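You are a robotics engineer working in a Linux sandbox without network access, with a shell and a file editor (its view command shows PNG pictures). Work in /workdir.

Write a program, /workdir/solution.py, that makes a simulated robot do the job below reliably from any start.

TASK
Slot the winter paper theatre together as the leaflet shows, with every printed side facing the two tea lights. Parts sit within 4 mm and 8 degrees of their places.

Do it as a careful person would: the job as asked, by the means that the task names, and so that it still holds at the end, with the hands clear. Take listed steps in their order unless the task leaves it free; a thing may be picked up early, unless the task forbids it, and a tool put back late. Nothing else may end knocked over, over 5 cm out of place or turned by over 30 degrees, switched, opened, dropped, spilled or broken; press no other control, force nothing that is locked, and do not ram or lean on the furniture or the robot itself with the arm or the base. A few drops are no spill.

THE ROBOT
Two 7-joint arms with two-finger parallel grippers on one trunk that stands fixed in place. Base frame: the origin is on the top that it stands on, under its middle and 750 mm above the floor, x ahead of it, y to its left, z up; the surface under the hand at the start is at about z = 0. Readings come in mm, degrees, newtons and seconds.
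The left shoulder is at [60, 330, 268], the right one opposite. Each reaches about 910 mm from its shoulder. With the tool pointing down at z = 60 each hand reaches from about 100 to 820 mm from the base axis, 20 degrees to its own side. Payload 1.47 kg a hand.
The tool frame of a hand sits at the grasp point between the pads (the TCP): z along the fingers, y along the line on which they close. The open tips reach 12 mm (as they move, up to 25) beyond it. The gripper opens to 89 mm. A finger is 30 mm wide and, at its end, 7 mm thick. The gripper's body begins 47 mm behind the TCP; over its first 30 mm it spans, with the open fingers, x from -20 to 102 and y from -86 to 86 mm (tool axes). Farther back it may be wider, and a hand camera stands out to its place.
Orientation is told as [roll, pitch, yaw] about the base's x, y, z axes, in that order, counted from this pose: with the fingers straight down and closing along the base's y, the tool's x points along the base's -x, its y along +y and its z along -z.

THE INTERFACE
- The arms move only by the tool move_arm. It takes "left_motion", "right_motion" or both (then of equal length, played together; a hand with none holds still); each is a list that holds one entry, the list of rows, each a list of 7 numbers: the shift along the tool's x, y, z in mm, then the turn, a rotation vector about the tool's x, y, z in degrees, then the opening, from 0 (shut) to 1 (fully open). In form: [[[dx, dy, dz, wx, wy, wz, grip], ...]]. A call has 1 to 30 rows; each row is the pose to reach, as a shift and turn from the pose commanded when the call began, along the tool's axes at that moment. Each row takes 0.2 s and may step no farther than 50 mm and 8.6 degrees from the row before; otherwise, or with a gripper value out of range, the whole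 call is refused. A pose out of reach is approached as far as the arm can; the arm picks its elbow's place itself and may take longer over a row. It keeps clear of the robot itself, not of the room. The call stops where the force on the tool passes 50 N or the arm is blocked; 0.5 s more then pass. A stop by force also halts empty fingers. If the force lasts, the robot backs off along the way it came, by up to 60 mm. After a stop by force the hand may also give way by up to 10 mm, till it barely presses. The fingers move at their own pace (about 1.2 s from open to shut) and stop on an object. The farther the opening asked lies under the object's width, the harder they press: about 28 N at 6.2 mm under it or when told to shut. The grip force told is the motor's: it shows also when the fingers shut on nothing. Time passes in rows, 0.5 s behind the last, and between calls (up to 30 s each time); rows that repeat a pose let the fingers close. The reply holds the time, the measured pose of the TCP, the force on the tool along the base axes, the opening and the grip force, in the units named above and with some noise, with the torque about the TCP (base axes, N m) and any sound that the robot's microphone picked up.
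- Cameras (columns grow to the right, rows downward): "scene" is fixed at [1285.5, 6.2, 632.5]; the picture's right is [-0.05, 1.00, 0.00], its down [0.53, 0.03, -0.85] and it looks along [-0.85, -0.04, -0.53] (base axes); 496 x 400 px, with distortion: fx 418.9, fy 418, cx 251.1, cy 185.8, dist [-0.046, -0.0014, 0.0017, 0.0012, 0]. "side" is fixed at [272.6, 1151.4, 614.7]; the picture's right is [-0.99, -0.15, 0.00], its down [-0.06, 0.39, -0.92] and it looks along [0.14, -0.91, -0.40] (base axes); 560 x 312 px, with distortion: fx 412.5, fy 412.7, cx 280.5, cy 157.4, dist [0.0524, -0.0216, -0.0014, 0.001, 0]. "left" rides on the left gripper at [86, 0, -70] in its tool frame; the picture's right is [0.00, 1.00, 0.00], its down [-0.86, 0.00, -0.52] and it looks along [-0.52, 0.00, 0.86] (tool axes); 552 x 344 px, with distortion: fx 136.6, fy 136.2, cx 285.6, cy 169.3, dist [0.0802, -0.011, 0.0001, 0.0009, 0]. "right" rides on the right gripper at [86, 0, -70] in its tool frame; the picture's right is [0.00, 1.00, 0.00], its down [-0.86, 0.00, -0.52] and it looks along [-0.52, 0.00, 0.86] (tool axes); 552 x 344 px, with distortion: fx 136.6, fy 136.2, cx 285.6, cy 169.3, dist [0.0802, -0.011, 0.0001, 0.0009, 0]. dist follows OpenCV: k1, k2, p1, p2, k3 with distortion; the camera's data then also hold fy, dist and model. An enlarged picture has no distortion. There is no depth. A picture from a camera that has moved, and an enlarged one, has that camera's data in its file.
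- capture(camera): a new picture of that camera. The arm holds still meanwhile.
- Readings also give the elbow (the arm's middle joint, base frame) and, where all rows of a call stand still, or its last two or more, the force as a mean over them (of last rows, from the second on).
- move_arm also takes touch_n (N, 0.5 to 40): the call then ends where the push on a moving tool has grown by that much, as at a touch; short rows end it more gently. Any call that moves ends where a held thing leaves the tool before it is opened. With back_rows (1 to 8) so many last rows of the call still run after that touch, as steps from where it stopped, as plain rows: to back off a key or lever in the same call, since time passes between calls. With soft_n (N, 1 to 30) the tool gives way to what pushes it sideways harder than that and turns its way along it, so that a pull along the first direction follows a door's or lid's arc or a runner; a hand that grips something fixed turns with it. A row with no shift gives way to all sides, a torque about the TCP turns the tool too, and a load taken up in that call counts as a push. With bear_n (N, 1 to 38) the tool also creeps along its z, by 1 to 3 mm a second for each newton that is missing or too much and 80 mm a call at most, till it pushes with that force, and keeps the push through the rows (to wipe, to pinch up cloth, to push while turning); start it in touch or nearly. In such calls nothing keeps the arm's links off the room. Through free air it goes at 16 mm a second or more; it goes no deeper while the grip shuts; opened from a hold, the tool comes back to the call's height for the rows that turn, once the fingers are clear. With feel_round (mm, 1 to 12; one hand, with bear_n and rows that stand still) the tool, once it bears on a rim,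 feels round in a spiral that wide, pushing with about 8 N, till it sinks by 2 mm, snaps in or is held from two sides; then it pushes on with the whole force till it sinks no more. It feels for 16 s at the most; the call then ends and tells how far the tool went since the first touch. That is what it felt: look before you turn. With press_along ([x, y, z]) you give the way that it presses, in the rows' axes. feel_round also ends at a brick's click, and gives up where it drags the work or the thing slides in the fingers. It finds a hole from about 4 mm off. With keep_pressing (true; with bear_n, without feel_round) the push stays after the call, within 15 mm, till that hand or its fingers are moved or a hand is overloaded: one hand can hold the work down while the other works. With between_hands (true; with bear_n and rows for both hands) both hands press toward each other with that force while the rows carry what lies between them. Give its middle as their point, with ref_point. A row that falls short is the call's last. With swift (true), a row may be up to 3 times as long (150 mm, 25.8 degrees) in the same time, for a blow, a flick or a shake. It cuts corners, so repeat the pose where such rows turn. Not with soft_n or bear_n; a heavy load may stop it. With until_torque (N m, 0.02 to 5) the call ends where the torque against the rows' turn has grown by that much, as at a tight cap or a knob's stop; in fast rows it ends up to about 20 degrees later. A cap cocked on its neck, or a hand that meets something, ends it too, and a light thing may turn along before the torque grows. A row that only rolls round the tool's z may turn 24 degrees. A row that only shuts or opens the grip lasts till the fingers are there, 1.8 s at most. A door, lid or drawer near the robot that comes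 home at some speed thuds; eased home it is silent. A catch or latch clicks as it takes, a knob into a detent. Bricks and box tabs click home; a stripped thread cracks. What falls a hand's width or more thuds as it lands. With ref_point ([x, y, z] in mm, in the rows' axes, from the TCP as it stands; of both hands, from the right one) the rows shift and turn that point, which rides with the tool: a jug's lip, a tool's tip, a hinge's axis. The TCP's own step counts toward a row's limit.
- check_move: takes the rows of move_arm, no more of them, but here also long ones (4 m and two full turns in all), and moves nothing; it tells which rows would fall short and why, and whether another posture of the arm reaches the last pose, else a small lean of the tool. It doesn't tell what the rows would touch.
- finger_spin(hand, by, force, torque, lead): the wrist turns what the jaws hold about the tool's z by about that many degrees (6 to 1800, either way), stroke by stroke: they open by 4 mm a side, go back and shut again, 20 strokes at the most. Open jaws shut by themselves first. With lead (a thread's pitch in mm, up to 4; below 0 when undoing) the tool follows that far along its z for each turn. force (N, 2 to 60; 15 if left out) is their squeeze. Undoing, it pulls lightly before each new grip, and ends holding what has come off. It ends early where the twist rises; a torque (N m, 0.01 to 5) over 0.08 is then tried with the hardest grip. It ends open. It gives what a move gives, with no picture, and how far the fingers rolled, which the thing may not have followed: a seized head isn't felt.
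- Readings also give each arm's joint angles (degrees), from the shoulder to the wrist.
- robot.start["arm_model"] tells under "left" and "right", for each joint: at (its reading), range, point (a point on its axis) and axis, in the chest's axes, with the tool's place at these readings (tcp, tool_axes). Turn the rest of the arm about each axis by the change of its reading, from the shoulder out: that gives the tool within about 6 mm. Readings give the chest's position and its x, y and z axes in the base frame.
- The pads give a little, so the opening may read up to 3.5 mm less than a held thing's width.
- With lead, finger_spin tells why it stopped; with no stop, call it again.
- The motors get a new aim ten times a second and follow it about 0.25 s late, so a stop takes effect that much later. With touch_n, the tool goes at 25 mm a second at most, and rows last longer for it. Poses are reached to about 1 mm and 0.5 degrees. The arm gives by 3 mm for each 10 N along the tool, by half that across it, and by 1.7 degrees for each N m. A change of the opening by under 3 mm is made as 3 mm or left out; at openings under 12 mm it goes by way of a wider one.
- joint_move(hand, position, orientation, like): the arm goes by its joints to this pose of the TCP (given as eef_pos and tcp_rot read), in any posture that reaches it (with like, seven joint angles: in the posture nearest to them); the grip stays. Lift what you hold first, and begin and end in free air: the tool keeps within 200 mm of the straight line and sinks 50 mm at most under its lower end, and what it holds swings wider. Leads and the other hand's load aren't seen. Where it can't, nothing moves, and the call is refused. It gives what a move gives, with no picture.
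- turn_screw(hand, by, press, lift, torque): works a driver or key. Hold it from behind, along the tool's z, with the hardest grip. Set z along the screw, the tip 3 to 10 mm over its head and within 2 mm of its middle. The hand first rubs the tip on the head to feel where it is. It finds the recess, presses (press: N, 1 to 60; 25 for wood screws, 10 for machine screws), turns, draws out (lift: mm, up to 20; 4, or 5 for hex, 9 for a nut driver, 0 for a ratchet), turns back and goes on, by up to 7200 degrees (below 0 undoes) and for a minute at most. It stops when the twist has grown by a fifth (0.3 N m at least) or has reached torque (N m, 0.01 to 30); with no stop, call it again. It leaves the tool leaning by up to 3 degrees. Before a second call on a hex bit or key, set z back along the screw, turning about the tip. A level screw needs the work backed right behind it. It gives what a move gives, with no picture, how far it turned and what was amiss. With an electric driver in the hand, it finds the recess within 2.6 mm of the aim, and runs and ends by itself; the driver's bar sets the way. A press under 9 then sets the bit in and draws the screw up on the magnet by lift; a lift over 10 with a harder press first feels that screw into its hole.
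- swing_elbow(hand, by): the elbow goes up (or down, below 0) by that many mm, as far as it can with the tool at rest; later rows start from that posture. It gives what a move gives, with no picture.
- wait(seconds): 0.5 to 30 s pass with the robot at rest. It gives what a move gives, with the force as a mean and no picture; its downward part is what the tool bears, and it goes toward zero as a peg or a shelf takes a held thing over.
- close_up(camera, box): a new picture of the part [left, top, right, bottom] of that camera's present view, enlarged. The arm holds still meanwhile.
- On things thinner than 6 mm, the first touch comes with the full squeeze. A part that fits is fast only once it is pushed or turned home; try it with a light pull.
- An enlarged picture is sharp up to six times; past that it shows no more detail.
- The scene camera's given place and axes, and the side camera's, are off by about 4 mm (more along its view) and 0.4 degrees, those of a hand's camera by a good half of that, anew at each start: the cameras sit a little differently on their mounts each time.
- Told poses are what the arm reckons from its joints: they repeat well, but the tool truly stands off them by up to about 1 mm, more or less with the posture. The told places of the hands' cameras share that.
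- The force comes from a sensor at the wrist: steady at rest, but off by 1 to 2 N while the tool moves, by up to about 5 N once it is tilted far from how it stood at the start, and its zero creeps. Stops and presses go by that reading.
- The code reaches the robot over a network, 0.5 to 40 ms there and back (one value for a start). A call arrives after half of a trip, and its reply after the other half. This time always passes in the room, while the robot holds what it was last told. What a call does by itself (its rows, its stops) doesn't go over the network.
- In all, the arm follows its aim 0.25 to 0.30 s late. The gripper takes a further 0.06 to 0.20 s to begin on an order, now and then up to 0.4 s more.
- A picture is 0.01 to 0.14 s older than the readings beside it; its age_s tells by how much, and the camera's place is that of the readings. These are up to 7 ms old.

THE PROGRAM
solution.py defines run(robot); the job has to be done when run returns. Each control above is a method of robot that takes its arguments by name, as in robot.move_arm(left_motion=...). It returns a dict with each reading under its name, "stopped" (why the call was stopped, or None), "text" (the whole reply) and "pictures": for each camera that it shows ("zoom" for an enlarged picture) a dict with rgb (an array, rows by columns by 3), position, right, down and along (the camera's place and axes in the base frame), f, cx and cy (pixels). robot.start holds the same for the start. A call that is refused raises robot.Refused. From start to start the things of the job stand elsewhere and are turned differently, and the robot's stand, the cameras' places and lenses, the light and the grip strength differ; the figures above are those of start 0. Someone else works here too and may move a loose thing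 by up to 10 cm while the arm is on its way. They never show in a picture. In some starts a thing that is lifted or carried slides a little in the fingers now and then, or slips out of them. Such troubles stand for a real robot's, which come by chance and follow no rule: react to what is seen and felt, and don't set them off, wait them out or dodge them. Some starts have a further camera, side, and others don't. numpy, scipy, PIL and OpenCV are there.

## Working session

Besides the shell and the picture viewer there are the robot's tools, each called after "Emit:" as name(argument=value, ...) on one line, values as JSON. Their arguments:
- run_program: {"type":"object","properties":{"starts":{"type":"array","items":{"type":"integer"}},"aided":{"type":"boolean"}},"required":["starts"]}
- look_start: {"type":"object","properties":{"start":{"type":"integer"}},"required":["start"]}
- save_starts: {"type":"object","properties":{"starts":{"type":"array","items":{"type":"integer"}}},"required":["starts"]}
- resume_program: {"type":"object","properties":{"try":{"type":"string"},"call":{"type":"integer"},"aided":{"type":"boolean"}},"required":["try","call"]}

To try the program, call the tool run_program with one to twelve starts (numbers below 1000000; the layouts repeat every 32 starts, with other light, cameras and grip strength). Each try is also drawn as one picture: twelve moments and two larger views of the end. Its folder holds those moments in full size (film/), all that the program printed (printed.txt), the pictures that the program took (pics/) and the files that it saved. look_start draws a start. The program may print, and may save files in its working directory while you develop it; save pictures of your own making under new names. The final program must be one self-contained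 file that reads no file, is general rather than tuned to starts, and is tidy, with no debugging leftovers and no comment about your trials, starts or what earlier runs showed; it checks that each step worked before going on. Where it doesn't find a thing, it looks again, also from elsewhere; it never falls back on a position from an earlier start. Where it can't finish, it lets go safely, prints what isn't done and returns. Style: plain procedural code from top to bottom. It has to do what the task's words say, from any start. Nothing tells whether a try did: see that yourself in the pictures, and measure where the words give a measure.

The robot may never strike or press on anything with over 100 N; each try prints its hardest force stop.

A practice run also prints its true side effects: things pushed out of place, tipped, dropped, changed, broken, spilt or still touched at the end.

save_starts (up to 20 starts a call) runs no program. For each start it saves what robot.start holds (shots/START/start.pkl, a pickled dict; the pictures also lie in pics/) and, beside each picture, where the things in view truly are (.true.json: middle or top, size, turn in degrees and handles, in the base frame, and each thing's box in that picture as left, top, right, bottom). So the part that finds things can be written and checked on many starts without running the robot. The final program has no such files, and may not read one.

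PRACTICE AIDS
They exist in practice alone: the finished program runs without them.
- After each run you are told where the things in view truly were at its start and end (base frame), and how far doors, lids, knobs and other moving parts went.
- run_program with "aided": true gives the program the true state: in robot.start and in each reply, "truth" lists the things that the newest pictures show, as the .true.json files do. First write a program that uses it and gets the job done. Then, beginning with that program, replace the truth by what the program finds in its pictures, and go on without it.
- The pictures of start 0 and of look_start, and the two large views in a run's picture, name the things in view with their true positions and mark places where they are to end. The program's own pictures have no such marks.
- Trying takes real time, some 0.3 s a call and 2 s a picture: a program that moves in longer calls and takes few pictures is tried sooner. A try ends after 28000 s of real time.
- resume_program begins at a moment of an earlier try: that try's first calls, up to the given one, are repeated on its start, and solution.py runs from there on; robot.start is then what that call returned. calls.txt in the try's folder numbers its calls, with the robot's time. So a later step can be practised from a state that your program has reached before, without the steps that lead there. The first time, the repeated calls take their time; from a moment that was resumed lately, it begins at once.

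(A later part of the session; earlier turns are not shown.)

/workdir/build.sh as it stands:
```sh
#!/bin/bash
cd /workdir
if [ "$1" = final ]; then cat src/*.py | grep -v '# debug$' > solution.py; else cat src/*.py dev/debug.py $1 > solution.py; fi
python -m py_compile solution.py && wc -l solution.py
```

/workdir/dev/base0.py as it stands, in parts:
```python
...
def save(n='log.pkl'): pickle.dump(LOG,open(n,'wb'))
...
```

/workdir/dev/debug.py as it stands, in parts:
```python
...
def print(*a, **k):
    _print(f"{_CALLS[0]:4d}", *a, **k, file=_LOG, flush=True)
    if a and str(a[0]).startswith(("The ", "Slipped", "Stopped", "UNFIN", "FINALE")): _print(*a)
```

View /workdir/runs/042_start70/film.png

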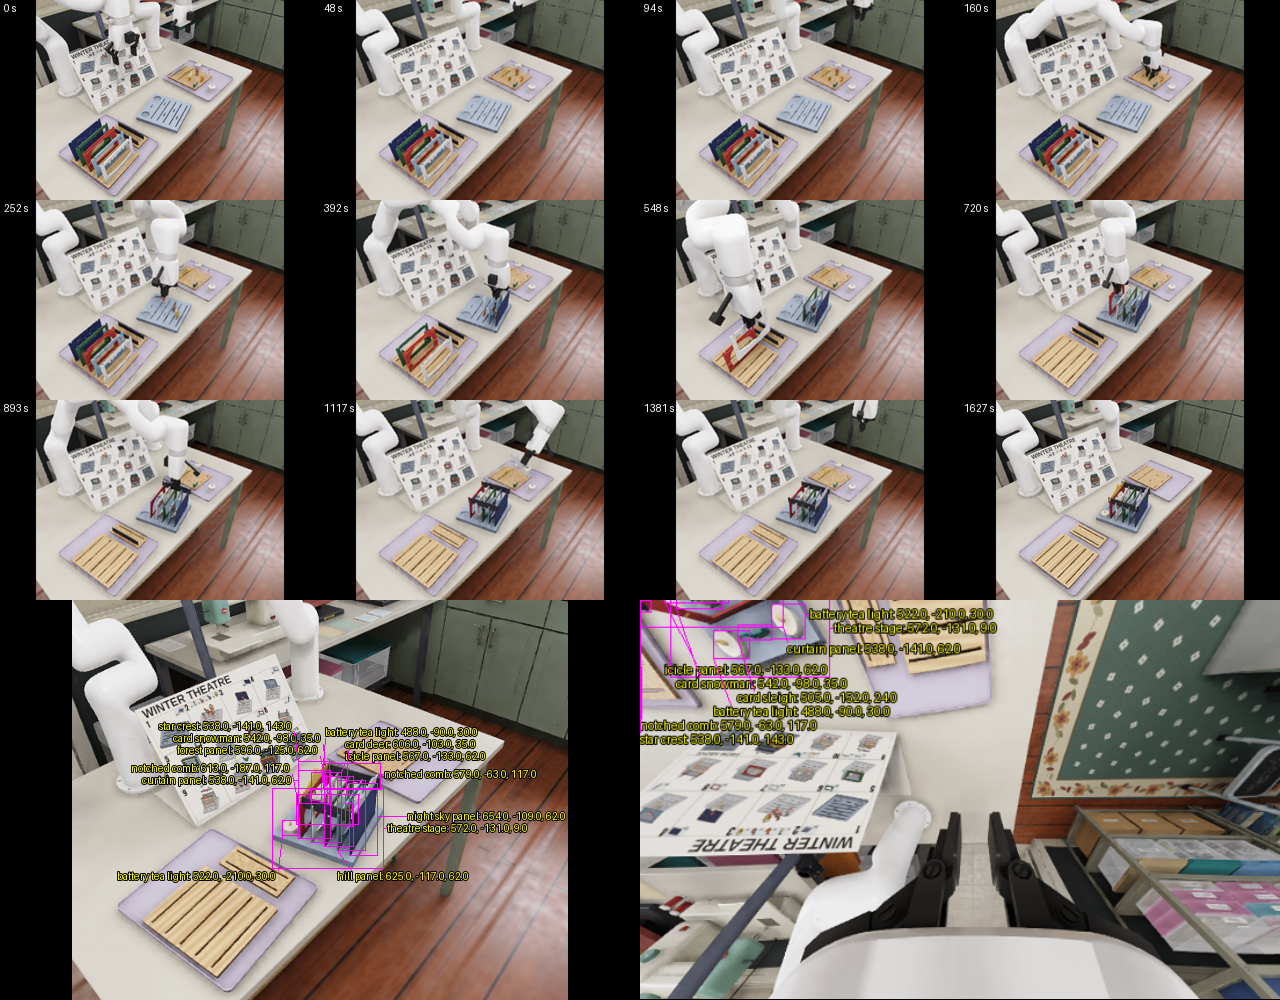

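```bash
cd /workdir && ls runs/042_start70/pics | tail -20; cat src/66_job.py
```

```text
958_zoom.json
958_zoom.png
965_zoom.json
965_zoom.png
967_zoom.json
967_zoom.png
970_zoom.json
970_zoom.png
971_zoom.json
971_zoom.png
975_zoom.json
975_zoom.png
977_zoom.json
977_zoom.png
979_zoom.json
979_zoom.png
980_zoom.json
980_zoom.png
983_zoom.json
983_zoom.png


# ---------------------------------------------------------------- the job

def deliver(name, tried):
    """Puts the held part in its place, or else where it can be taken up anew, or else into the other hand. After
    each miss it looks how the card lies in the fingers."""
    for to_stage, allowed in ((True, 3), (True, 4.5), (True, 4.5), (False, 4.5), (False, 4.5)):
        hand, held = state["parts"][name]
        place, merit = best_carry(name, [hand], [inv(held)], np.array([lean_of(inv(held)) / 3]),
                                  np.full((1, 1, 1), 99), to_stage)
        print("   deliver", name, hand, place[0], place[1][:2, 3], merit.round())  # debug
        if merit.max() <= -3:
            break
        if put(name, *place, allowed if name in CARDS else 3 if place[0] == "stage" else 12):
            return
        if name in CARDS:
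            inspect(name)
    if name in LIGHTS:
        raise Unfinished(f"the {name} cannot be set down")
    hand_over(name, tried)


def draw_back():
    """Takes the hands out from between things, along their fingers."""
    for hand in sorted(HANDS, key=lambda each: -state["openings"][each]):
        if tool_pose(hand)[2, 3] < 340:
            glide(hand, tool_pose(hand) @ pose(z=-70), 8)


def install(name):
    """Brings the part to its place on the stage, from wherever it is or gets to."""
    tried, sightings, light_searches = [], None, cycle((search_light, stand_up))
    for _ in range(30):
        support = state["parts"][name][0]
        try:
            if support == "stage":
                return
            if support in HANDS:
                deliver(name, tried)
            elif support != "nowhere":
                take(name)
                if sightings and state["parts"][name][0] in HANDS:
                    inspect(name)
            elif name in CARDS:
                sightings = search_card(name)
                if state["parts"][name][0] == name:
                    pick_up(name, sightings, tried)
            elif not any(next(light_searches)(name) for _ in range(2)):
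                raise Unfinished(f"the {name} cannot be found")
        except Dropped:
            print(f"Slipped out of the fingers: the {name}.")
            note_lost(name)
            draw_back()
    raise Unfinished(f"the {name} does not go into its place")


def straighten(name):
    """Looks whether a crest leans, in its notches or with the whole theatre; if so, the jaws centre it."""
    leans, (grasps, costs) = grid(span(7, 0.5), span(18, 2)), usual_grasps(name)
    for _ in range(5):
        rooms = rooms_at(name, state["parts"][name], HANDS, grasps, True)
        table = merits(rooms, rooms, costs)
        hand, grasp = HANDS[table.max(1).argmax()], grasps[table.max(0).argmax()]
        set_grip(hand, 20)
        if approach(hand, "stage", state["parts"][name][1] @ grasp, 80, 70):
            frames = np.array([part_pose(name) @ pose(0, y, 20, roll=roll) @ pose(z=-20) for y, roll in leans])
            scores = match([sighting(look(hand, surroundings(name)), name)], frames, card_edges(name, 1.5, 150), 1.5)
            print("   lean", name, leans[scores.argmax()], scores.max().round(2)); globals()["leans"]()  # debug
            if scores.max() > SURE and (np.abs(leans[scores.argmax()]) < (2, 5)).all():
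                return
            set_grip(hand, 40)
            if not glide(hand, part_pose(name) @ grasp, 3, touch_n=3):
                set_grip(hand, 0)
                set_grip(hand, 14)
            lift(hand, 80)
    raise Unfinished(f"the {name} does not stand upright")


def let_go():
    """Sets down what a hand still holds, on the bare end of the figures' tray if it can get there."""
    for name, (hand, _) in list(state["parts"].items()):
        if hand in HANDS:
            try:
                spot = at(state["poses"]["figure rack"], [20, -150, tool_pose(hand)[2, 3]])
                target = pose(*(spot - tool_pose(hand)[:3, 3])) @ tool_pose(hand)
                if comfort(hand, [target], grip_width(hand))[0] > 10:
                    bring(hand, target)
                glide(hand, raised(tool_pose(hand), -tool_pose(hand)[2, 3]), 4, touch_n=3)
            except Dropped:
                pass
            note_lost(name)
            set_grip(hand, grip_width(hand) + 11)
            lift(hand, 150)


def begin(robot):
    start = robot.start
    state.update(robot=robot, reading=start, poses={"nowhere": pose(z=-999)}, corrections={},
                 judged=np.eye(4), openings=dict.fromkeys(HANDS, 89),
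                 parts={**{name: (card["rack"], card["in_rack"]) for name, card in CARDS.items()},
                        **dict.fromkeys(LIGHTS, ("nowhere", np.eye(4)))},
                 cameras={name: as_view(picture) for name, picture in start["pictures"].items()},
                 arms={hand: {"chest": np.array(start["chest position"], float), "swivel": 0,
                              **{key: np.array(value, float) for key, value in start["arm_model"][hand].items()}}
                       for hand in HANDS})
    for hand in HANDS:
        state["cameras"][hand]["pose"] = inv(tool_pose(hand)) @ state["cameras"][hand]["pose"]


def run(robot):
    begin(robot)
    try:
        survey()
        for name in PARTS:
            make_room()
            checkpoint(name)  # debug
            soft_install(name)  # debug
            continue  # debug
            install(name)
        for name in CRESTS:
            straighten(name)
        print("The theatre is put together.")
    except (Unfinished, robot.Refused) as reason:
        left = [name for name, (support, _) in state["parts"].items() if support != "stage"]
        print(f"Stopped: {reason}. Not yet in place: {', '.join(left) or 'none of the parts'}.")
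        let_go()
    for hand in HANDS:
        park(hand)
    finale()  # debug
```

```bash
cd /workdir && python - <<'E'
from PIL import Image
import glob,json,os,re
fs=sorted(glob.glob('runs/042_start70/pics/*.png'),key=lambda f:int(re.findall(r'/(\d+)_',f)[-1]))
print([os.path.basename(f) for f in fs[-14:]])
ims=[Image.open(f).convert('RGB') for f in fs[-8:]]
W=Image.new('RGB',(1600,800))
for i,im in enumerate(ims):
    im.thumbnail((400,400)); W.paste(im,((i%4)*400,(i//4)*400))
W.save('/tmp/m.png')
E
```

```text
['949_zoom.png', '953_zoom.png', '956_zoom.png', '957_zoom.png', '958_zoom.png', '965_zoom.png', '967_zoom.png', '970_zoom.png', '971_zoom.png', '975_zoom.png', '977_zoom.png', '979_zoom.png', '980_zoom.png', '983_zoom.png']
```

View /tmp/m.png

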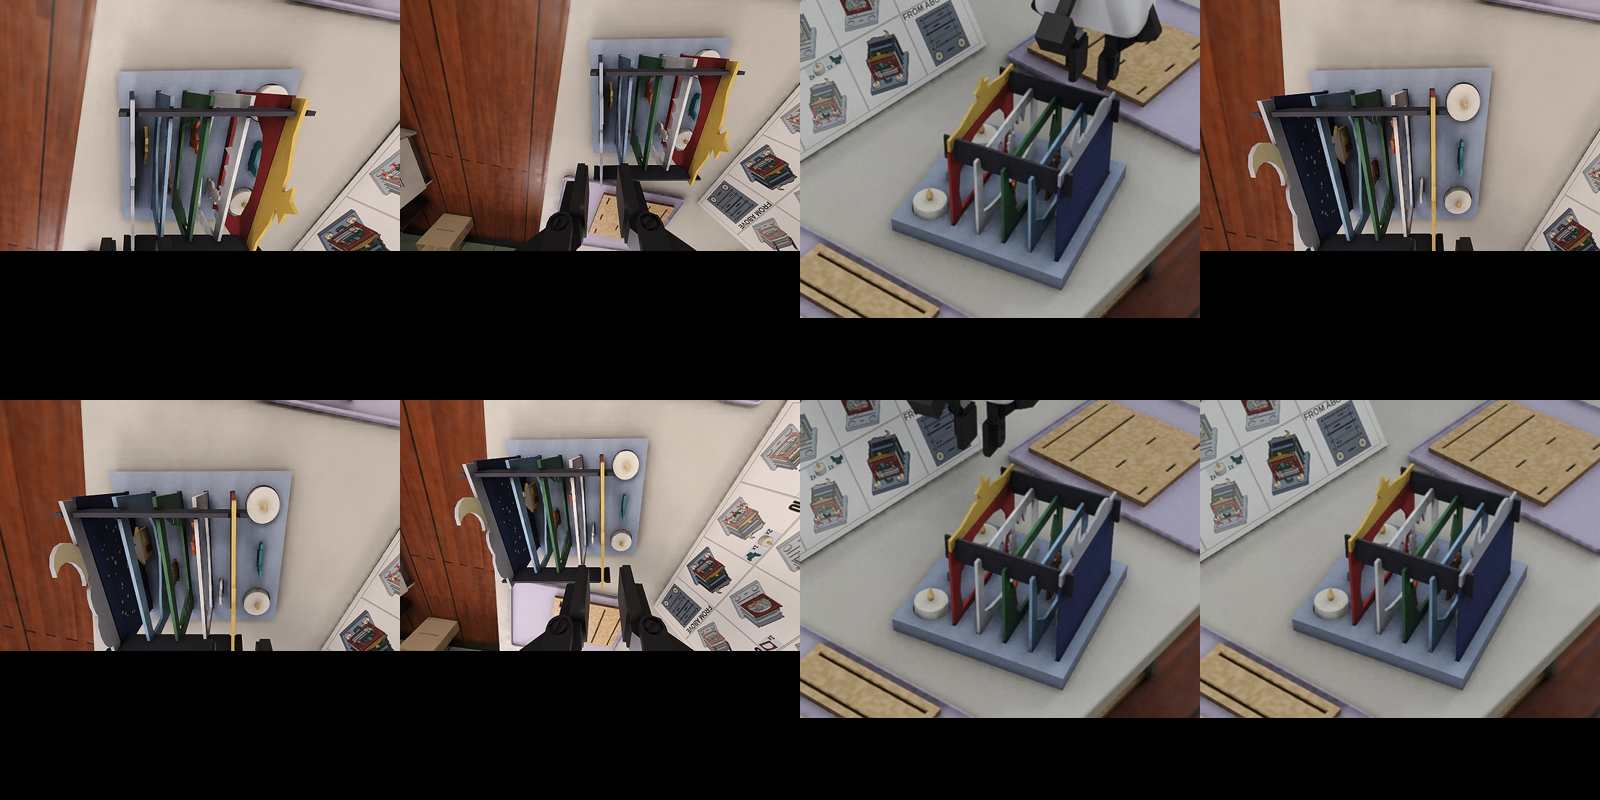

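```bash
cd /workdir && ./build.sh final && grep -n -i "debug\|truth\|pickle\|open(\|imwrite\|start [0-9]" solution.py; sed -n 1,420p solution.py
```

```text
2129 solution.py
"""Slots the winter paper theatre together in the order of its leaflet.

Lengths are in mm and angles in degrees. A pose is a 4 x 4 matrix in the base frame. A card's own frame has its
origin in the middle of its lower edge, x along that edge, z up and the printed side toward -y. The front of the
stage, with the tea lights, is toward -y as well.
"""
from contextlib import suppress
from functools import cache
from itertools import cycle, islice

import cv2
import numpy as np
from numpy.linalg import inv, norm
from scipy.ndimage import gaussian_filter
from scipy.spatial.transform import Rotation

HANDS = ("left", "right")


class Unfinished(Exception):
    """Why the job cannot go on."""


class Dropped(Exception):
    """The part has left the fingers."""


# ---------------------------------------------------------------- poses and pictures

def pose(x=0.0, y=0.0, z=0.0, yaw=0.0, pitch=0.0, roll=0.0):
    result = np.eye(4)
    if yaw or pitch or roll:
        result[:3, :3] = Rotation.from_euler("xyz", [roll, pitch, yaw], degrees=True).as_matrix()
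    result[:3, 3] = x, y, z
    return result


def twist(six):
    """The pose made of a shift and a rotation vector."""
    result = pose(*six[:3])
    result[:3, :3] = Rotation.from_rotvec(six[3:], degrees=True).as_matrix()
    return result


def untwist(frame):
    return np.r_[frame[:3, 3], Rotation.from_matrix(frame[:3, :3]).as_rotvec(degrees=True)]


def yaw_of(frame):
    return np.degrees(np.arctan2(-frame[0, 1], frame[1, 1]))


def at(frame, points):
    return np.asarray(points, float) @ frame[:3, :3].T + frame[:3, 3]


def grid(*axes):
    return np.stack(np.meshgrid(*axes, indexing="ij"), -1).reshape(-1, len(axes)).astype(float)


def span(reach, step):
    return np.arange(-round(reach / step), round(reach / step) + 1) * step


def ring(radius, z, count):
    angles = np.arange(count) * 2 * np.pi / count
    return np.c_[radius * np.cos(angles), radius * np.sin(angles), np.full(count, z)]


def as_view(picture):
    """A picture together with its camera's pose (x right, y down, z along the view)."""
    frame = pose(*picture["position"])
    frame[:3, :3] = Rotation.from_matrix(np.c_[picture["right"], picture["down"], picture["along"]]).as_matrix()
    return {**picture, "pose": frame, "rgb": picture["rgb"].astype(np.float32)}


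def project(view, points):
    """Pixel columns and rows of points; what lies behind the camera falls outside the picture."""
    to_camera = inv(view["pose"]).astype(np.float32)
    x, y, z = np.moveaxis(np.asarray(points, np.float32) @ to_camera[:3, :3].T + to_camera[:3, 3], -1, 0)
    ahead = z > 0.3 * np.abs(x) + 0.3 * np.abs(y)
    x, y = x / np.where(ahead, z, 1), y / np.where(ahead, z, 1)
    if view.get("dist") is not None:
        square = np.minimum(x * x + y * y, 6)
        scale = 1 + square * (float(view["dist"][0]) + square * float(view["dist"][1]))
        x, y = x * scale, y * scale
    return (np.where(ahead, float(view["f"]) * x + float(view["cx"]), np.float32(-99)),
            float(view.get("fy", view["f"])) * y + float(view["cy"]))


def sample(view, image, points):
    """The values of an image of that view where the points show; zero outside it."""
    columns, rows = (a.reshape(-1, a.shape[-1]) for a in project(view, points))
    return cv2.remap(image, columns, rows, cv2.INTER_LINEAR).reshape(points.shape[:-1] + image.shape[2:])


def in_view(view, points):
    columns, rows = project(view, points)
    height, width = view["rgb"].shape[:2]
    return (columns > 2) & (columns < width - 3) & (rows > 2) & (rows < height - 3)


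def placed(frame, shifts, points):
    """The points of a thing at `frame` after each of the shifts (x, y, yaw) in its own axes."""
    cos, sin = np.cos(np.radians(shifts[:, 2:])), np.sin(np.radians(shifts[:, 2:]))
    x, y, z = points.T
    moved = np.stack([shifts[:, :1] + cos * x - sin * y, shifts[:, 1:2] + sin * x + cos * y, z + 0 * cos], -1)
    return at(frame, moved)


def best_shifts(score, shifts, count=1):
    """The shifts that score highest, and their scores."""
    scores = np.concatenate([score(shifts[i:i + 4000]) for i in range(0, len(shifts), 4000)])
    order = np.argsort(-scores)[:count]
    return shifts[order], scores[order]


# ---------------------------------------------------------------- the kit

def cutout(rack, in_rack, on_stage, width, height, grip, sink=12, foot=20, jaws=(20, 0, 14)):
    """A card: where it stands in its rack (x, y, yaw) and on the stage (x, y, z, yaw), its size, how high over its
    lower edge the finger tips take it, how deep it sinks into its place, the width of its foot, and the jaws'
    opening to come over it, to hold it and to let go of it."""
    return {"rack": rack, "in_rack": pose(*in_rack[:2], 5, in_rack[2]), "on_stage": pose(*on_stage), "width": width,
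            "height": height, "grip": grip, "sink": sink, "foot": foot, "jaws": jaws}


def panel(in_rack, on_stage):
    return cutout("panel rack", (0, in_rack, 0), (0, on_stage, 6), 150, 112, 92, foot=150)


# All parts, in the order of the leaflet.
CARDS = {
    "cottage": cutout("figure rack", (-35, -23.5, 0), (22, 70, 6), 42, 64, 32),
    "deer": cutout("figure rack", (35, -23.5, 0), (-16, 40, 6), 42, 58, 26),
    "fox": cutout("figure rack", (0, -78.5, 0), (26, 10, 6), 44, 48, 24),
    "snowman": cutout("figure rack", (65, -78.5, 0), (-40, -20, 6), 24, 57, 28),
    "night sky": panel(80, 85),
    "hill": panel(-40, 55),
    "forest": panel(40, 25),
    "icicles": panel(-80, -5),
    "curtain": panel(0, -35),
    "first comb": cutout("panel rack", (154, 0, 90), (-64, 25, 102, 90), 140, 30, 18.5, 16, 140),
    "second comb": cutout("panel rack", (118, 0, 90), (64, 25, 102, 90), 140, 30, 18.5, 16, 140),
    "moon crest": cutout("figure rack", (0, 78.5, 0), (0, 85, 120), 146, 48, 11, foot=146),
    "star crest": cutout("figure rack", (0, 31.5, 0), (0, -35, 120), 146, 45, 13, foot=146),
    "sleigh": cutout("figure rack", (-65, -78.5, 0), (0, -70, 6), 42, 35, 20, jaws=(52, 35, 50)),
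}
LIGHTS = {name: {"on_stage": pose(x, -70, 12), "height": 35, "grip": 7, "sink": 6, "jaws": (52, 31.5, 47)}
          for name, x in (("first tea light", -62), ("second tea light", 62))}
PARTS = {**CARDS, **LIGHTS}
PANELS = ("night sky", "hill", "forest", "icicles", "curtain")
COMBS = ("first comb", "second comb")
CRESTS = ("moon crest", "star crest")
PLAY = 5  # how far a panel's top can lean either way in its slot


def polygon(*numbers):
    return np.reshape(numbers, (-1, 2)).astype(float)


def mirrored(*numbers):
    """The corners of a symmetric outline, from those of its right half."""
    return np.r_[polygon(*numbers), polygon(*numbers)[::-1] * [-1, 1]]


TAB = (-10, 12, -10, 2, -8.5, 0, 8.5, 0, 10, 2, 10, 12)
CREST_FOOT = (60, 0, 62.3, 3, 62.3, 6, 65.7, 6, 65.7, 3, 68, 0, 73, 0, 73, 14)
PANEL = mirrored(73.5, 0, 75, 2, 75, 112, 68.5, 112, 65.7, 109, 65.7, 104, 62.3, 104, 62.3, 109, 59.5, 112)
COMB = mirrored(1.7, 8, 1.7, 3, 4, 0, 26, 0, 28.3, 3, 28.3, 8, 31.7, 8, 31.7, 3, 34, 0, 56, 0, 58.3, 3, 58.3, 8,
                61.7, 8, 61.7, 3, 64, 0, 70, 0, 70, 30, 64, 30, 61.7, 27, 61.7, 24, 58.3, 24, 58.3, 27, 56, 30)

# Each card's outline as corners (x, z), anticlockwise from the front, and then its window, clockwise.
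SHAPES = {
    "cottage": [polygon(*TAB, 17, 12, 17, 42, 21, 42, 13, 51, 13, 62, 7, 62, 7, 57.5, 0, 64, -21, 42,
                        -17, 42, -17, 12)],
    "deer": [polygon(*TAB, 15, 12, 15, 15, 13, 15, 14, 33, 17, 39, -4, 38, -7, 47, -2, 57, -6, 57, -10, 51.5, -13, 58,
                     -17, 57, -13.5, 48, -21, 44, -20, 41, -13, 41, -11, 15, -15, 15, -15, 12),
             polygon(-7, 15, -6, 27, 7, 27, 9, 15)],
    "fox": [polygon(*TAB, 13, 12, 20, 20, 20, 33, 14, 28, 10, 20.5, 6, 30, 1, 36, 2, 48, -3, 43, -8, 43, -13, 48,
                    -13, 38, -9, 32, -12, 12)],
    "snowman": [mirrored(*TAB[6:], 12, 12, 12, 15, 8, 15, 10.5, 18, 12, 24, 10.5, 30, 5.5, 36, 8, 41, 5.5, 47, 9, 47,
                         9, 49.5, 5, 49.5, 5, 57)],
    "night sky": [PANEL],
    "hill": [PANEL, polygon(-62, 98, 62, 98, 62, 47, 40, 29, 9, 27, -15, 37, -40, 53, -62, 61)],
    "forest": [PANEL, polygon(-62, 98, 62, 98, 62, 67, 56, 82, 47, 60, 51, 60, 43.5, 42, 48, 42, 40.5, 25, -38, 25,
                              -46, 44, -41, 44, -49.5, 65, -45.5, 65, -55, 90, -62, 72)],
    "icicles": [PANEL, polygon(-62, 98, -43, 98, -38, 82, -33, 98, -29, 98, -24, 88, -19, 98, -13, 98, -8, 86, -3, 98,
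                               9, 98, 14, 90, 19, 98, 25, 98, 30, 84, 35, 98, 62, 98, 62, 34, 48, 28, 24, 22, -22, 22.5,
                               -62, 33)],
    "curtain": [PANEL, mirrored(55, 20.5, 59, 48, 55, 70, 42, 88, 22, 95, 1, 97)[::-1]],
    "first comb": [COMB],
    "second comb": [COMB],
    "moon crest": [np.r_[np.roll(mirrored(*CREST_FOOT), 8, 0), polygon(
        42, 14, 47, 21, 48, 28, 47, 35, 43, 41, 37, 45, 29, 46.5, 34, 40, 35.5, 33, 31, 23.5, 26, 20.5, 20, 19.5,
        13, 21, 18, 14, 10, 14, 8, 18, 2, 21, -6, 22, -16, 20.5, -24, 24.5, -34, 26, -44, 25, -52, 20.5, -54.5, 14)]],
    "star crest": [mirrored(*CREST_FOOT, 48, 14, 22, 22, 9, 22, 8.5, 25, 16, 33, 5, 35, 0.1, 45)],
    "sleigh": [polygon(*TAB, 17, 12, 22, 18, 21, 30, 16, 30, 12, 24, -6, 24, -11, 34, -20, 35, -16, 18, -19, 12)],
}

# Rectangles that together cover a crest more closely than one does: from x, to x, height.
BLOCKS = {"moon crest": ((-73, 73, 14), (-55, 10, 26), (13, 48, 47)),
          "star crest": ((-73, 73, 14), (-45, 45, 22), (-16, 16, 45))}

# Where a card that lies flat can be pinched edge to edge: the middle of the pads (x, z), the angle of the line on
# which they close, and the width between them.
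AT_TAB = (0, -4.5, 0, 20)
AT_BARS = [(x, z, 0, 13) for x in (-68.5, 68.5) for z in (80, 66, 52)]
AT_TOP = [(x, 105, 90, 14) for x in (-30, 0, 30)]
PINCHES = {
    "cottage": [AT_TAB, (0, 24, 0, 34), (0, 32, 90, 64)],
    "deer": [AT_TAB, (0, 6, 0, 30), (-4, 29, 90, 58)],
    "fox": [AT_TAB, (3.5, 28, 0, 33), (-4, 24, 90, 48)],
    "snowman": [AT_TAB, (0, 19, 0, 24), (0, 28.5, 90, 57)],
    "night sky": [(side * x, z, -side * angle, 12)
                  for side in (-1, 1) for x, z, angle in ((75.6, 120.1, 20), (78.1, 119.7, 30))],
    "hill": AT_BARS[:1] + AT_BARS[3:5] + AT_TOP + [(24, 14.4, 90, 28.8)],
    "forest": AT_TOP + [(x, 12.5, 90, 25) for x in (-16, 18)],
    "icicles": AT_BARS + [(0, 11.2, 90, 22.4)],
    "curtain": [(-65.7, 48, 0, 18.6), (65.7, 48, 0, 18.6), (0, 103.7, 90, 16.6)]
               + [(x, 10.2, 90, 20.5) for x in (-34, 0, 34)],
    **dict.fromkeys(COMBS, [(x, 15, 90, 30) for x in (-60, -45, -15, 15, 45, 60)]),
    "moon crest": [(-72, 7, 90, 14), (67, 7, 90, 14), (-34, 13, 90, 26), (-4, 11, 90, 22)],
    "star crest": [(x, 7, 90, 14) for x in (-65, 65)] + [(x, 11, 90, 22) for x in (-33, 33)] + [(0, 22.5, 90, 45)],
    "sleigh": [AT_TAB, (1, 25, 10, 40), (-6, 17.5, 90, 35)],
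}

LEAFLET_LEAN = pose(z=4, roll=-30)

# The wooden plates of the racks, in which the cards stand: middle (x, y) and half sizes.
PLATES = {"figure rack": [(0, 0, 85, 95)], "panel rack": [(0, 0, 83, 100), (136, 0, 30, 80)]}
# The trays that carry them: middle (x, y) and half sizes.
TRAYS = {"figure rack": (20, -44, 135, 155), "panel rack": (42, 18, 135, 155)}

# Colours as log(red / green), log(blue / green) and log(green), each less that of the table top: mean and spread.
COLOURS = {
    "white": ((0.0, 0.01, 0.1), (0.035, 0.045, 0.22)),
    "blue": ((-0.1, 0.13, -0.05), (0.045, 0.06, 0.25)),
    "lilac": ((0.01, 0.12, 0.0), (0.035, 0.045, 0.2)),
    "wood": ((0.13, -0.26, -0.12), (0.06, 0.11, 0.25)),
    "flame": ((0.05, -0.27, 0.0), (0.04, 0.1, 0.2)),
    "navy": ((-0.2, 0.55, -1.3), (0.2, 0.25, 0.6)),
}

# Where each thing shows a colour, in its own frame: (colour, weight, points). A weight below 0 forbids the colour.
MARKS = {
    "stage": [
        ("blue", 0.6, grid(span(84, 28), span(90, 30), [18])),
        ("blue", -0.6, np.r_[grid([-116, 116], span(90, 30), [0]), grid(span(90, 30), [-121, 121], [0])])],
    "figure rack": [
        ("wood", 0.5, grid(span(76, 38), [-87, -50, 5, 55, 88], [13])),
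        ("lilac", 0.3, np.r_[grid([-100, 100, 130], span(90, 45), [5]), grid(span(90, 45), [-110, -175], [5])]),
        ("white", 0.2, np.r_[grid([-135, 165], span(90, 45) - 40, [0]), grid(span(90, 45), [-212, 128], [0])])],
    "panel rack": [
        ("wood", 0.4, np.r_[grid([-79, 79], [-94, -60, -20, 20, 60, 94], [13]), grid([136], span(70, 20), [13])]),
        ("lilac", 0.4, np.r_[grid(span(110, 37) + 45, [-118, 122, 155], [5]), grid([95], span(90, 45), [5])]),
        ("white", 0.2, np.r_[grid([-108, 198], span(120, 40) + 20, [0]), grid(span(90, 45) + 45, [-150, 190], [0])])],
    "leaflet": [
        ("white", 0.7, at(LEAFLET_LEAN, np.r_[grid(span(200, 100), [0], [28, 50, 115, 140, 200, 235]),
                                              grid([-150, -50, 50, 150], [0], [5, 172]),
                                              grid([100, 150, 195], [0], [290])])),
        ("white", -0.7, at(LEAFLET_LEAN, grid([-162, -138, -62, -38, 38, 62, 138, 162], [0],
                                              [35, 55, 120, 140, 207, 225])))],
    "tea light": [("flame", 0.5, ring(1.5, 25, 4)), ("white", 1.0, ring(12, 19, 12))],
}
NIGHT_SKY_MARK = ("navy", 0.25, grid(span(60, 20), [80], [92, 108]))

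# The tones in which each thing shows, lit or in shade: mean, and the spreads of the colour and of the brightness.
WHITE, DARK, WAX = (0, 0.04, 0.05, 0.025, 0.22), (0.02, 0.11, -1.4, 0.05, 0.45), (0, 0, 0.1, 0.02, 0.18)
PAINTS = {
    "table": [(0, 0, 0, 0.015, 0.07), (0.005, -0.01, -0.25, 0.02, 0.25)],
    "stage": [(-0.09, 0.15, -0.17, 0.02, 0.2), DARK],
    "tray": [(0.02, 0.145, -0.17, 0.02, 0.2)],
    "wood": [(0.14, -0.24, -0.2, 0.045, 0.22), (0.2, -0.3, -1.0, 0.1, 0.5)],
    "paper": [(0, 0, 0.1, 0.02, 0.15), WHITE, (0, 0, -0.7, 0.3, 0.6)],
    "robot": [WHITE, (0, 0.04, -1.3, 0.08, 0.7)],
    "cottage": [(0.1, -0.56, -0.15, 0.08, 0.3), WHITE],
    "deer": [(0.42, -0.35, -0.8, 0.07, 0.3)],
    "fox": [(0.5, -0.6, -0.5, 0.09, 0.3)],
    "snowman": [WHITE, DARK],
    "night sky": [(-0.16, 0.53, -1.3, 0.1, 0.35)],
    "hill": [(-0.19, 0.17, -0.15, 0.035, 0.3)],
    "forest": [(-0.43, -0.28, -0.6, 0.09, 0.4)],
    "icicles": [WHITE],
    "curtain": [(0.83, 0, -1.05, 0.12, 0.35)],
    "moon crest": [(0.01, 0.05, -0.2, 0.022, 0.28), (0.02, -0.12, 0.05, 0.04, 0.22)],
    "star crest": [(0.16, -0.66, -0.2, 0.08, 0.3)],
    "sleigh": [(-0.75, 0.04, -0.45, 0.17, 0.3)],
    **dict.fromkeys(COMBS, [DARK]),
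    **dict.fromkeys(LIGHTS, [WAX, WAX, (0.05, 0, -0.45, 0.03, 0.2), (0.05, -0.3, 0.05, 0.05, 0.2)]),
}

# Where the outline hardly tells the front from the back, the print does: its spots (x, z), whether they are brighter
# (1) or darker (-1) than the card, and a step (x, z) that leads from a spot to plain card on either side.
PRINTS = {
    "cottage": (grid([-6.5], [16, 22, 28]), -1, (7, 0)),
    "snowman": (grid([-2, 0, 2], [34.3]), -1, (0, 3.5)),
    "night sky": (polygon(4.4, 57.7, 57, 62.7, 43.3, 55.7, 14.9, 81.6, 33.5, 47.5, -3, 55, -25.8, 74.8), 1, (0, 4.5)),
    "forest": (grid([-54, 54], [31.5, 49.5, 67.5]), 1, (0, 4)),
    "curtain": (grid(span(60, 30), [15.3, 100.5]), 1, (0, 3)),
    "star crest": (grid([-48, -36, -24, -12, 12, 24, 36, 48], [8.8]), -1, (0, 4)),
}


# ---------------------------------------------------------------- finding things roughly, by colour

def tones_of(view):
    """Each pixel's log(red / green), log(blue / green) and log(green)."""
    logs = np.log(cv2.GaussianBlur(view["rgb"], (0, 0), 0.7) + 3)
    return np.dstack([logs[..., 0] - logs[..., 1], logs[..., 2] - logs[..., 1], logs[..., 1]])


def commonest(tones):
    """The commonest of the brighter tones."""
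    tones = tones[tones[:, 2] >= np.percentile(tones[:, 2], 90) - 0.4]
    tried = tones[::len(tones) // 400 + 1]
    return tried[(norm((tried[:, None] - tones[None]) / [0.025, 0.025, 0.15], axis=2) < 1).sum(1).argmax()]


def colour_maps(view):
    """For each named colour, how well each pixel matches it, with the table top taken as white."""
    tones, top = tones_of(view), grid(np.arange(50, 750, 15), np.arange(-650, 650, 15), [0])
    tones -= commonest(sample(view, tones, top[None])[0][in_view(view, top)])
    return {name: np.exp(-0.5 * (((tones - mean) / spread) ** 2).sum(2)).astype(np.float32)
            for name, (mean, spread) in COLOURS.items()}


def find_by_colour(view, marks, near, reach, taken=(), apart=260, step=16, yaws=range(0, 360, 10)):
    """The pose within `reach` of `near`, and `apart` from the poses already taken, at which a thing's coloured marks
    fit the view best, and how well (0 to 1)."""
    maps = colour_maps(view)

    def score(shifts):
        shares = [sample(view, maps[colour], placed(near, shifts, points)).mean(1) for colour, _, points in marks]
        return np.prod([(share if mark[1] > 0 else 1 - share) ** abs(mark[1]) for share, mark in zip(shares, marks)], 0)

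    shifts = grid(span(reach, step), span(reach, step), yaws)
    for frame in taken:
        shifts = shifts[norm(shifts[:, :2] - (inv(near) @ frame)[:2, 3], axis=1) > apart]
    shifts, _ = best_shifts(score, shifts, 30)
    for size, count in ((step / 2, 10), (step / 4, 5), (step / 8, 1)):
        nearby = grid(span(2, 1), span(2, 1), span(1, 0.5) * (len(yaws) > 1)) * size
        shifts, scores = best_shifts(score, np.unique((shifts[:, None] + nearby).reshape(-1, 3), axis=0), count)
    return near @ pose(*shifts[0, :2], 0, shifts[0, 2]), scores[0]


# ---------------------------------------------------------------- measuring things exactly, by their edges

BRIGHTER, WARMER = np.ones(3) / 3, np.array([1.0, 0, -1])


def outline(corners, tint, spacing=3.0, face=(0, 0, 1)):
    """Samples along a line of corners, each with its point, its normal (to the right, seen from `face`), its
    direction, and the tint: the weights of red, green and blue that step up by 1 or more along that normal."""
    samples = []
    for start, end in zip(np.array(corners[:-1], float), np.array(corners[1:], float)):
        along, count = (end - start) / norm(end - start), max(1, round(norm(end - start) / spacing))
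        samples += [(start + (end - start) * (i + 0.5) / count, np.cross(along, face), along, tint)
                    for i in range(count)]
    return np.array(samples)


def rectangle(x, y, z, half_x, half_y, tint, spacing=3.0):
    corners = [(x + i * half_x, y + j * half_y, z) for i, j in ((-1, -1), (1, -1), (1, 1), (-1, 1), (-1, -1))]
    return outline(corners, tint, spacing)


def plate_edges(eye, x, y, top, bottom, half_x, half_y, tint):
    """A plate's silhouette from `eye`: the upper edge of the far sides and the lower edge of the near ones."""
    samples = rectangle(x, y, top, half_x, half_y, tint)
    samples[((eye - samples[:, 0]) * samples[:, 1]).sum(1) > 0, 0, 2] = bottom
    return samples


def hidden(eye, points, boxes):
    """Which of the points lie behind one of the boxes."""
    boxes = np.asarray(boxes)
    start = np.einsum("bi,bij->bj", eye - boxes[:, :3, 3], boxes[:, :3, :3])
    way = np.einsum("ni,bij->nbj", points - eye, boxes[:, :3, :3]) + 1e-9
    ends = np.array([(side * (boxes[:, 3, :3] + 1.5) - start) / way for side in (-1, 1)])
    enter, leave = ends.min(0).max(2), ends.max(0).min(2)
    return ((enter < leave) & (enter > 0) & (enter < 1)).any(1)


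def edge_score(view, frame, edges, shifts, width):
    """For each shift of the thing, the mean evidence for its edges, from -1 to 1."""
    inner, outer = (sample(view, view["rgb"], placed(frame, shifts, edges[:, 0] + side * width * edges[:, 1]))
                    for side in (-1, 1))
    return np.clip(((outer - inner) * edges[:, 3]).sum(2) / 2, -1, 1).mean(1)


def edge_offsets(view, frame, edges, reach):
    """How far along its normal each edge shows from its place, and whether it shows at all."""
    steps = span(reach + 0.75, 0.15)
    profile = sum(sample(view, view["rgb"], at(frame, (edges[:, 0] + i * edges[:, 2])[:, None]
                                                + steps[:, None] * edges[:, None, 1])) for i in (-0.8, 0, 0.8))
    profile = cv2.GaussianBlur((profile * edges[:, None, 3]).sum(2) / 3, (5, 1), 1.2)
    rise = profile[:, 8:] - profile[:, :-8]
    peak, rows = rise[:, 1:-1].argmax(1) + 1, np.arange(len(edges))
    before, top, after = (rise[rows, peak + i] for i in (-1, 0, 1))
    offsets = steps[peak + 4] + 0.15 * np.clip((before - after) / (2 * (before - 2 * top + after) - 1e-9), -1, 1)
    return offsets, (top > 0.5) & (top >= np.maximum(before, after))


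def offset_slopes(view, frame, edges, moved):
    """How the edges' offsets grow with a twist of the frame `moved`, were the edges to go with it."""
    points, normals, alongs = at(frame, edges[:, 0]), edges[:, 1] @ frame[:3, :3].T, edges[:, 2] @ frame[:3, :3].T
    planes = np.cross(alongs, points - view["pose"][:3, 3])
    planes /= (planes * normals).sum(1, keepdims=True)
    return np.c_[planes @ moved[:3, :3], np.radians(np.cross(points - moved[:3, 3], planes) @ moved[:3, :3])]


def solve_robustly(slopes, offsets, expected, spreads, scale):
    """The change that explains most of the offsets, held toward `expected` where they tell little."""
    change = np.zeros(slopes.shape[1])
    for wide in (4, 2, 1, 1, 1):
        weights = 1 / (1 + ((offsets - slopes @ change) / (wide * scale)) ** 2) ** 2
        change = np.linalg.solve(slopes.T * weights @ slopes + np.diag(1 / np.square(spreads)),
                                 slopes.T * weights @ offsets + expected / np.square(spreads))
    return change
```

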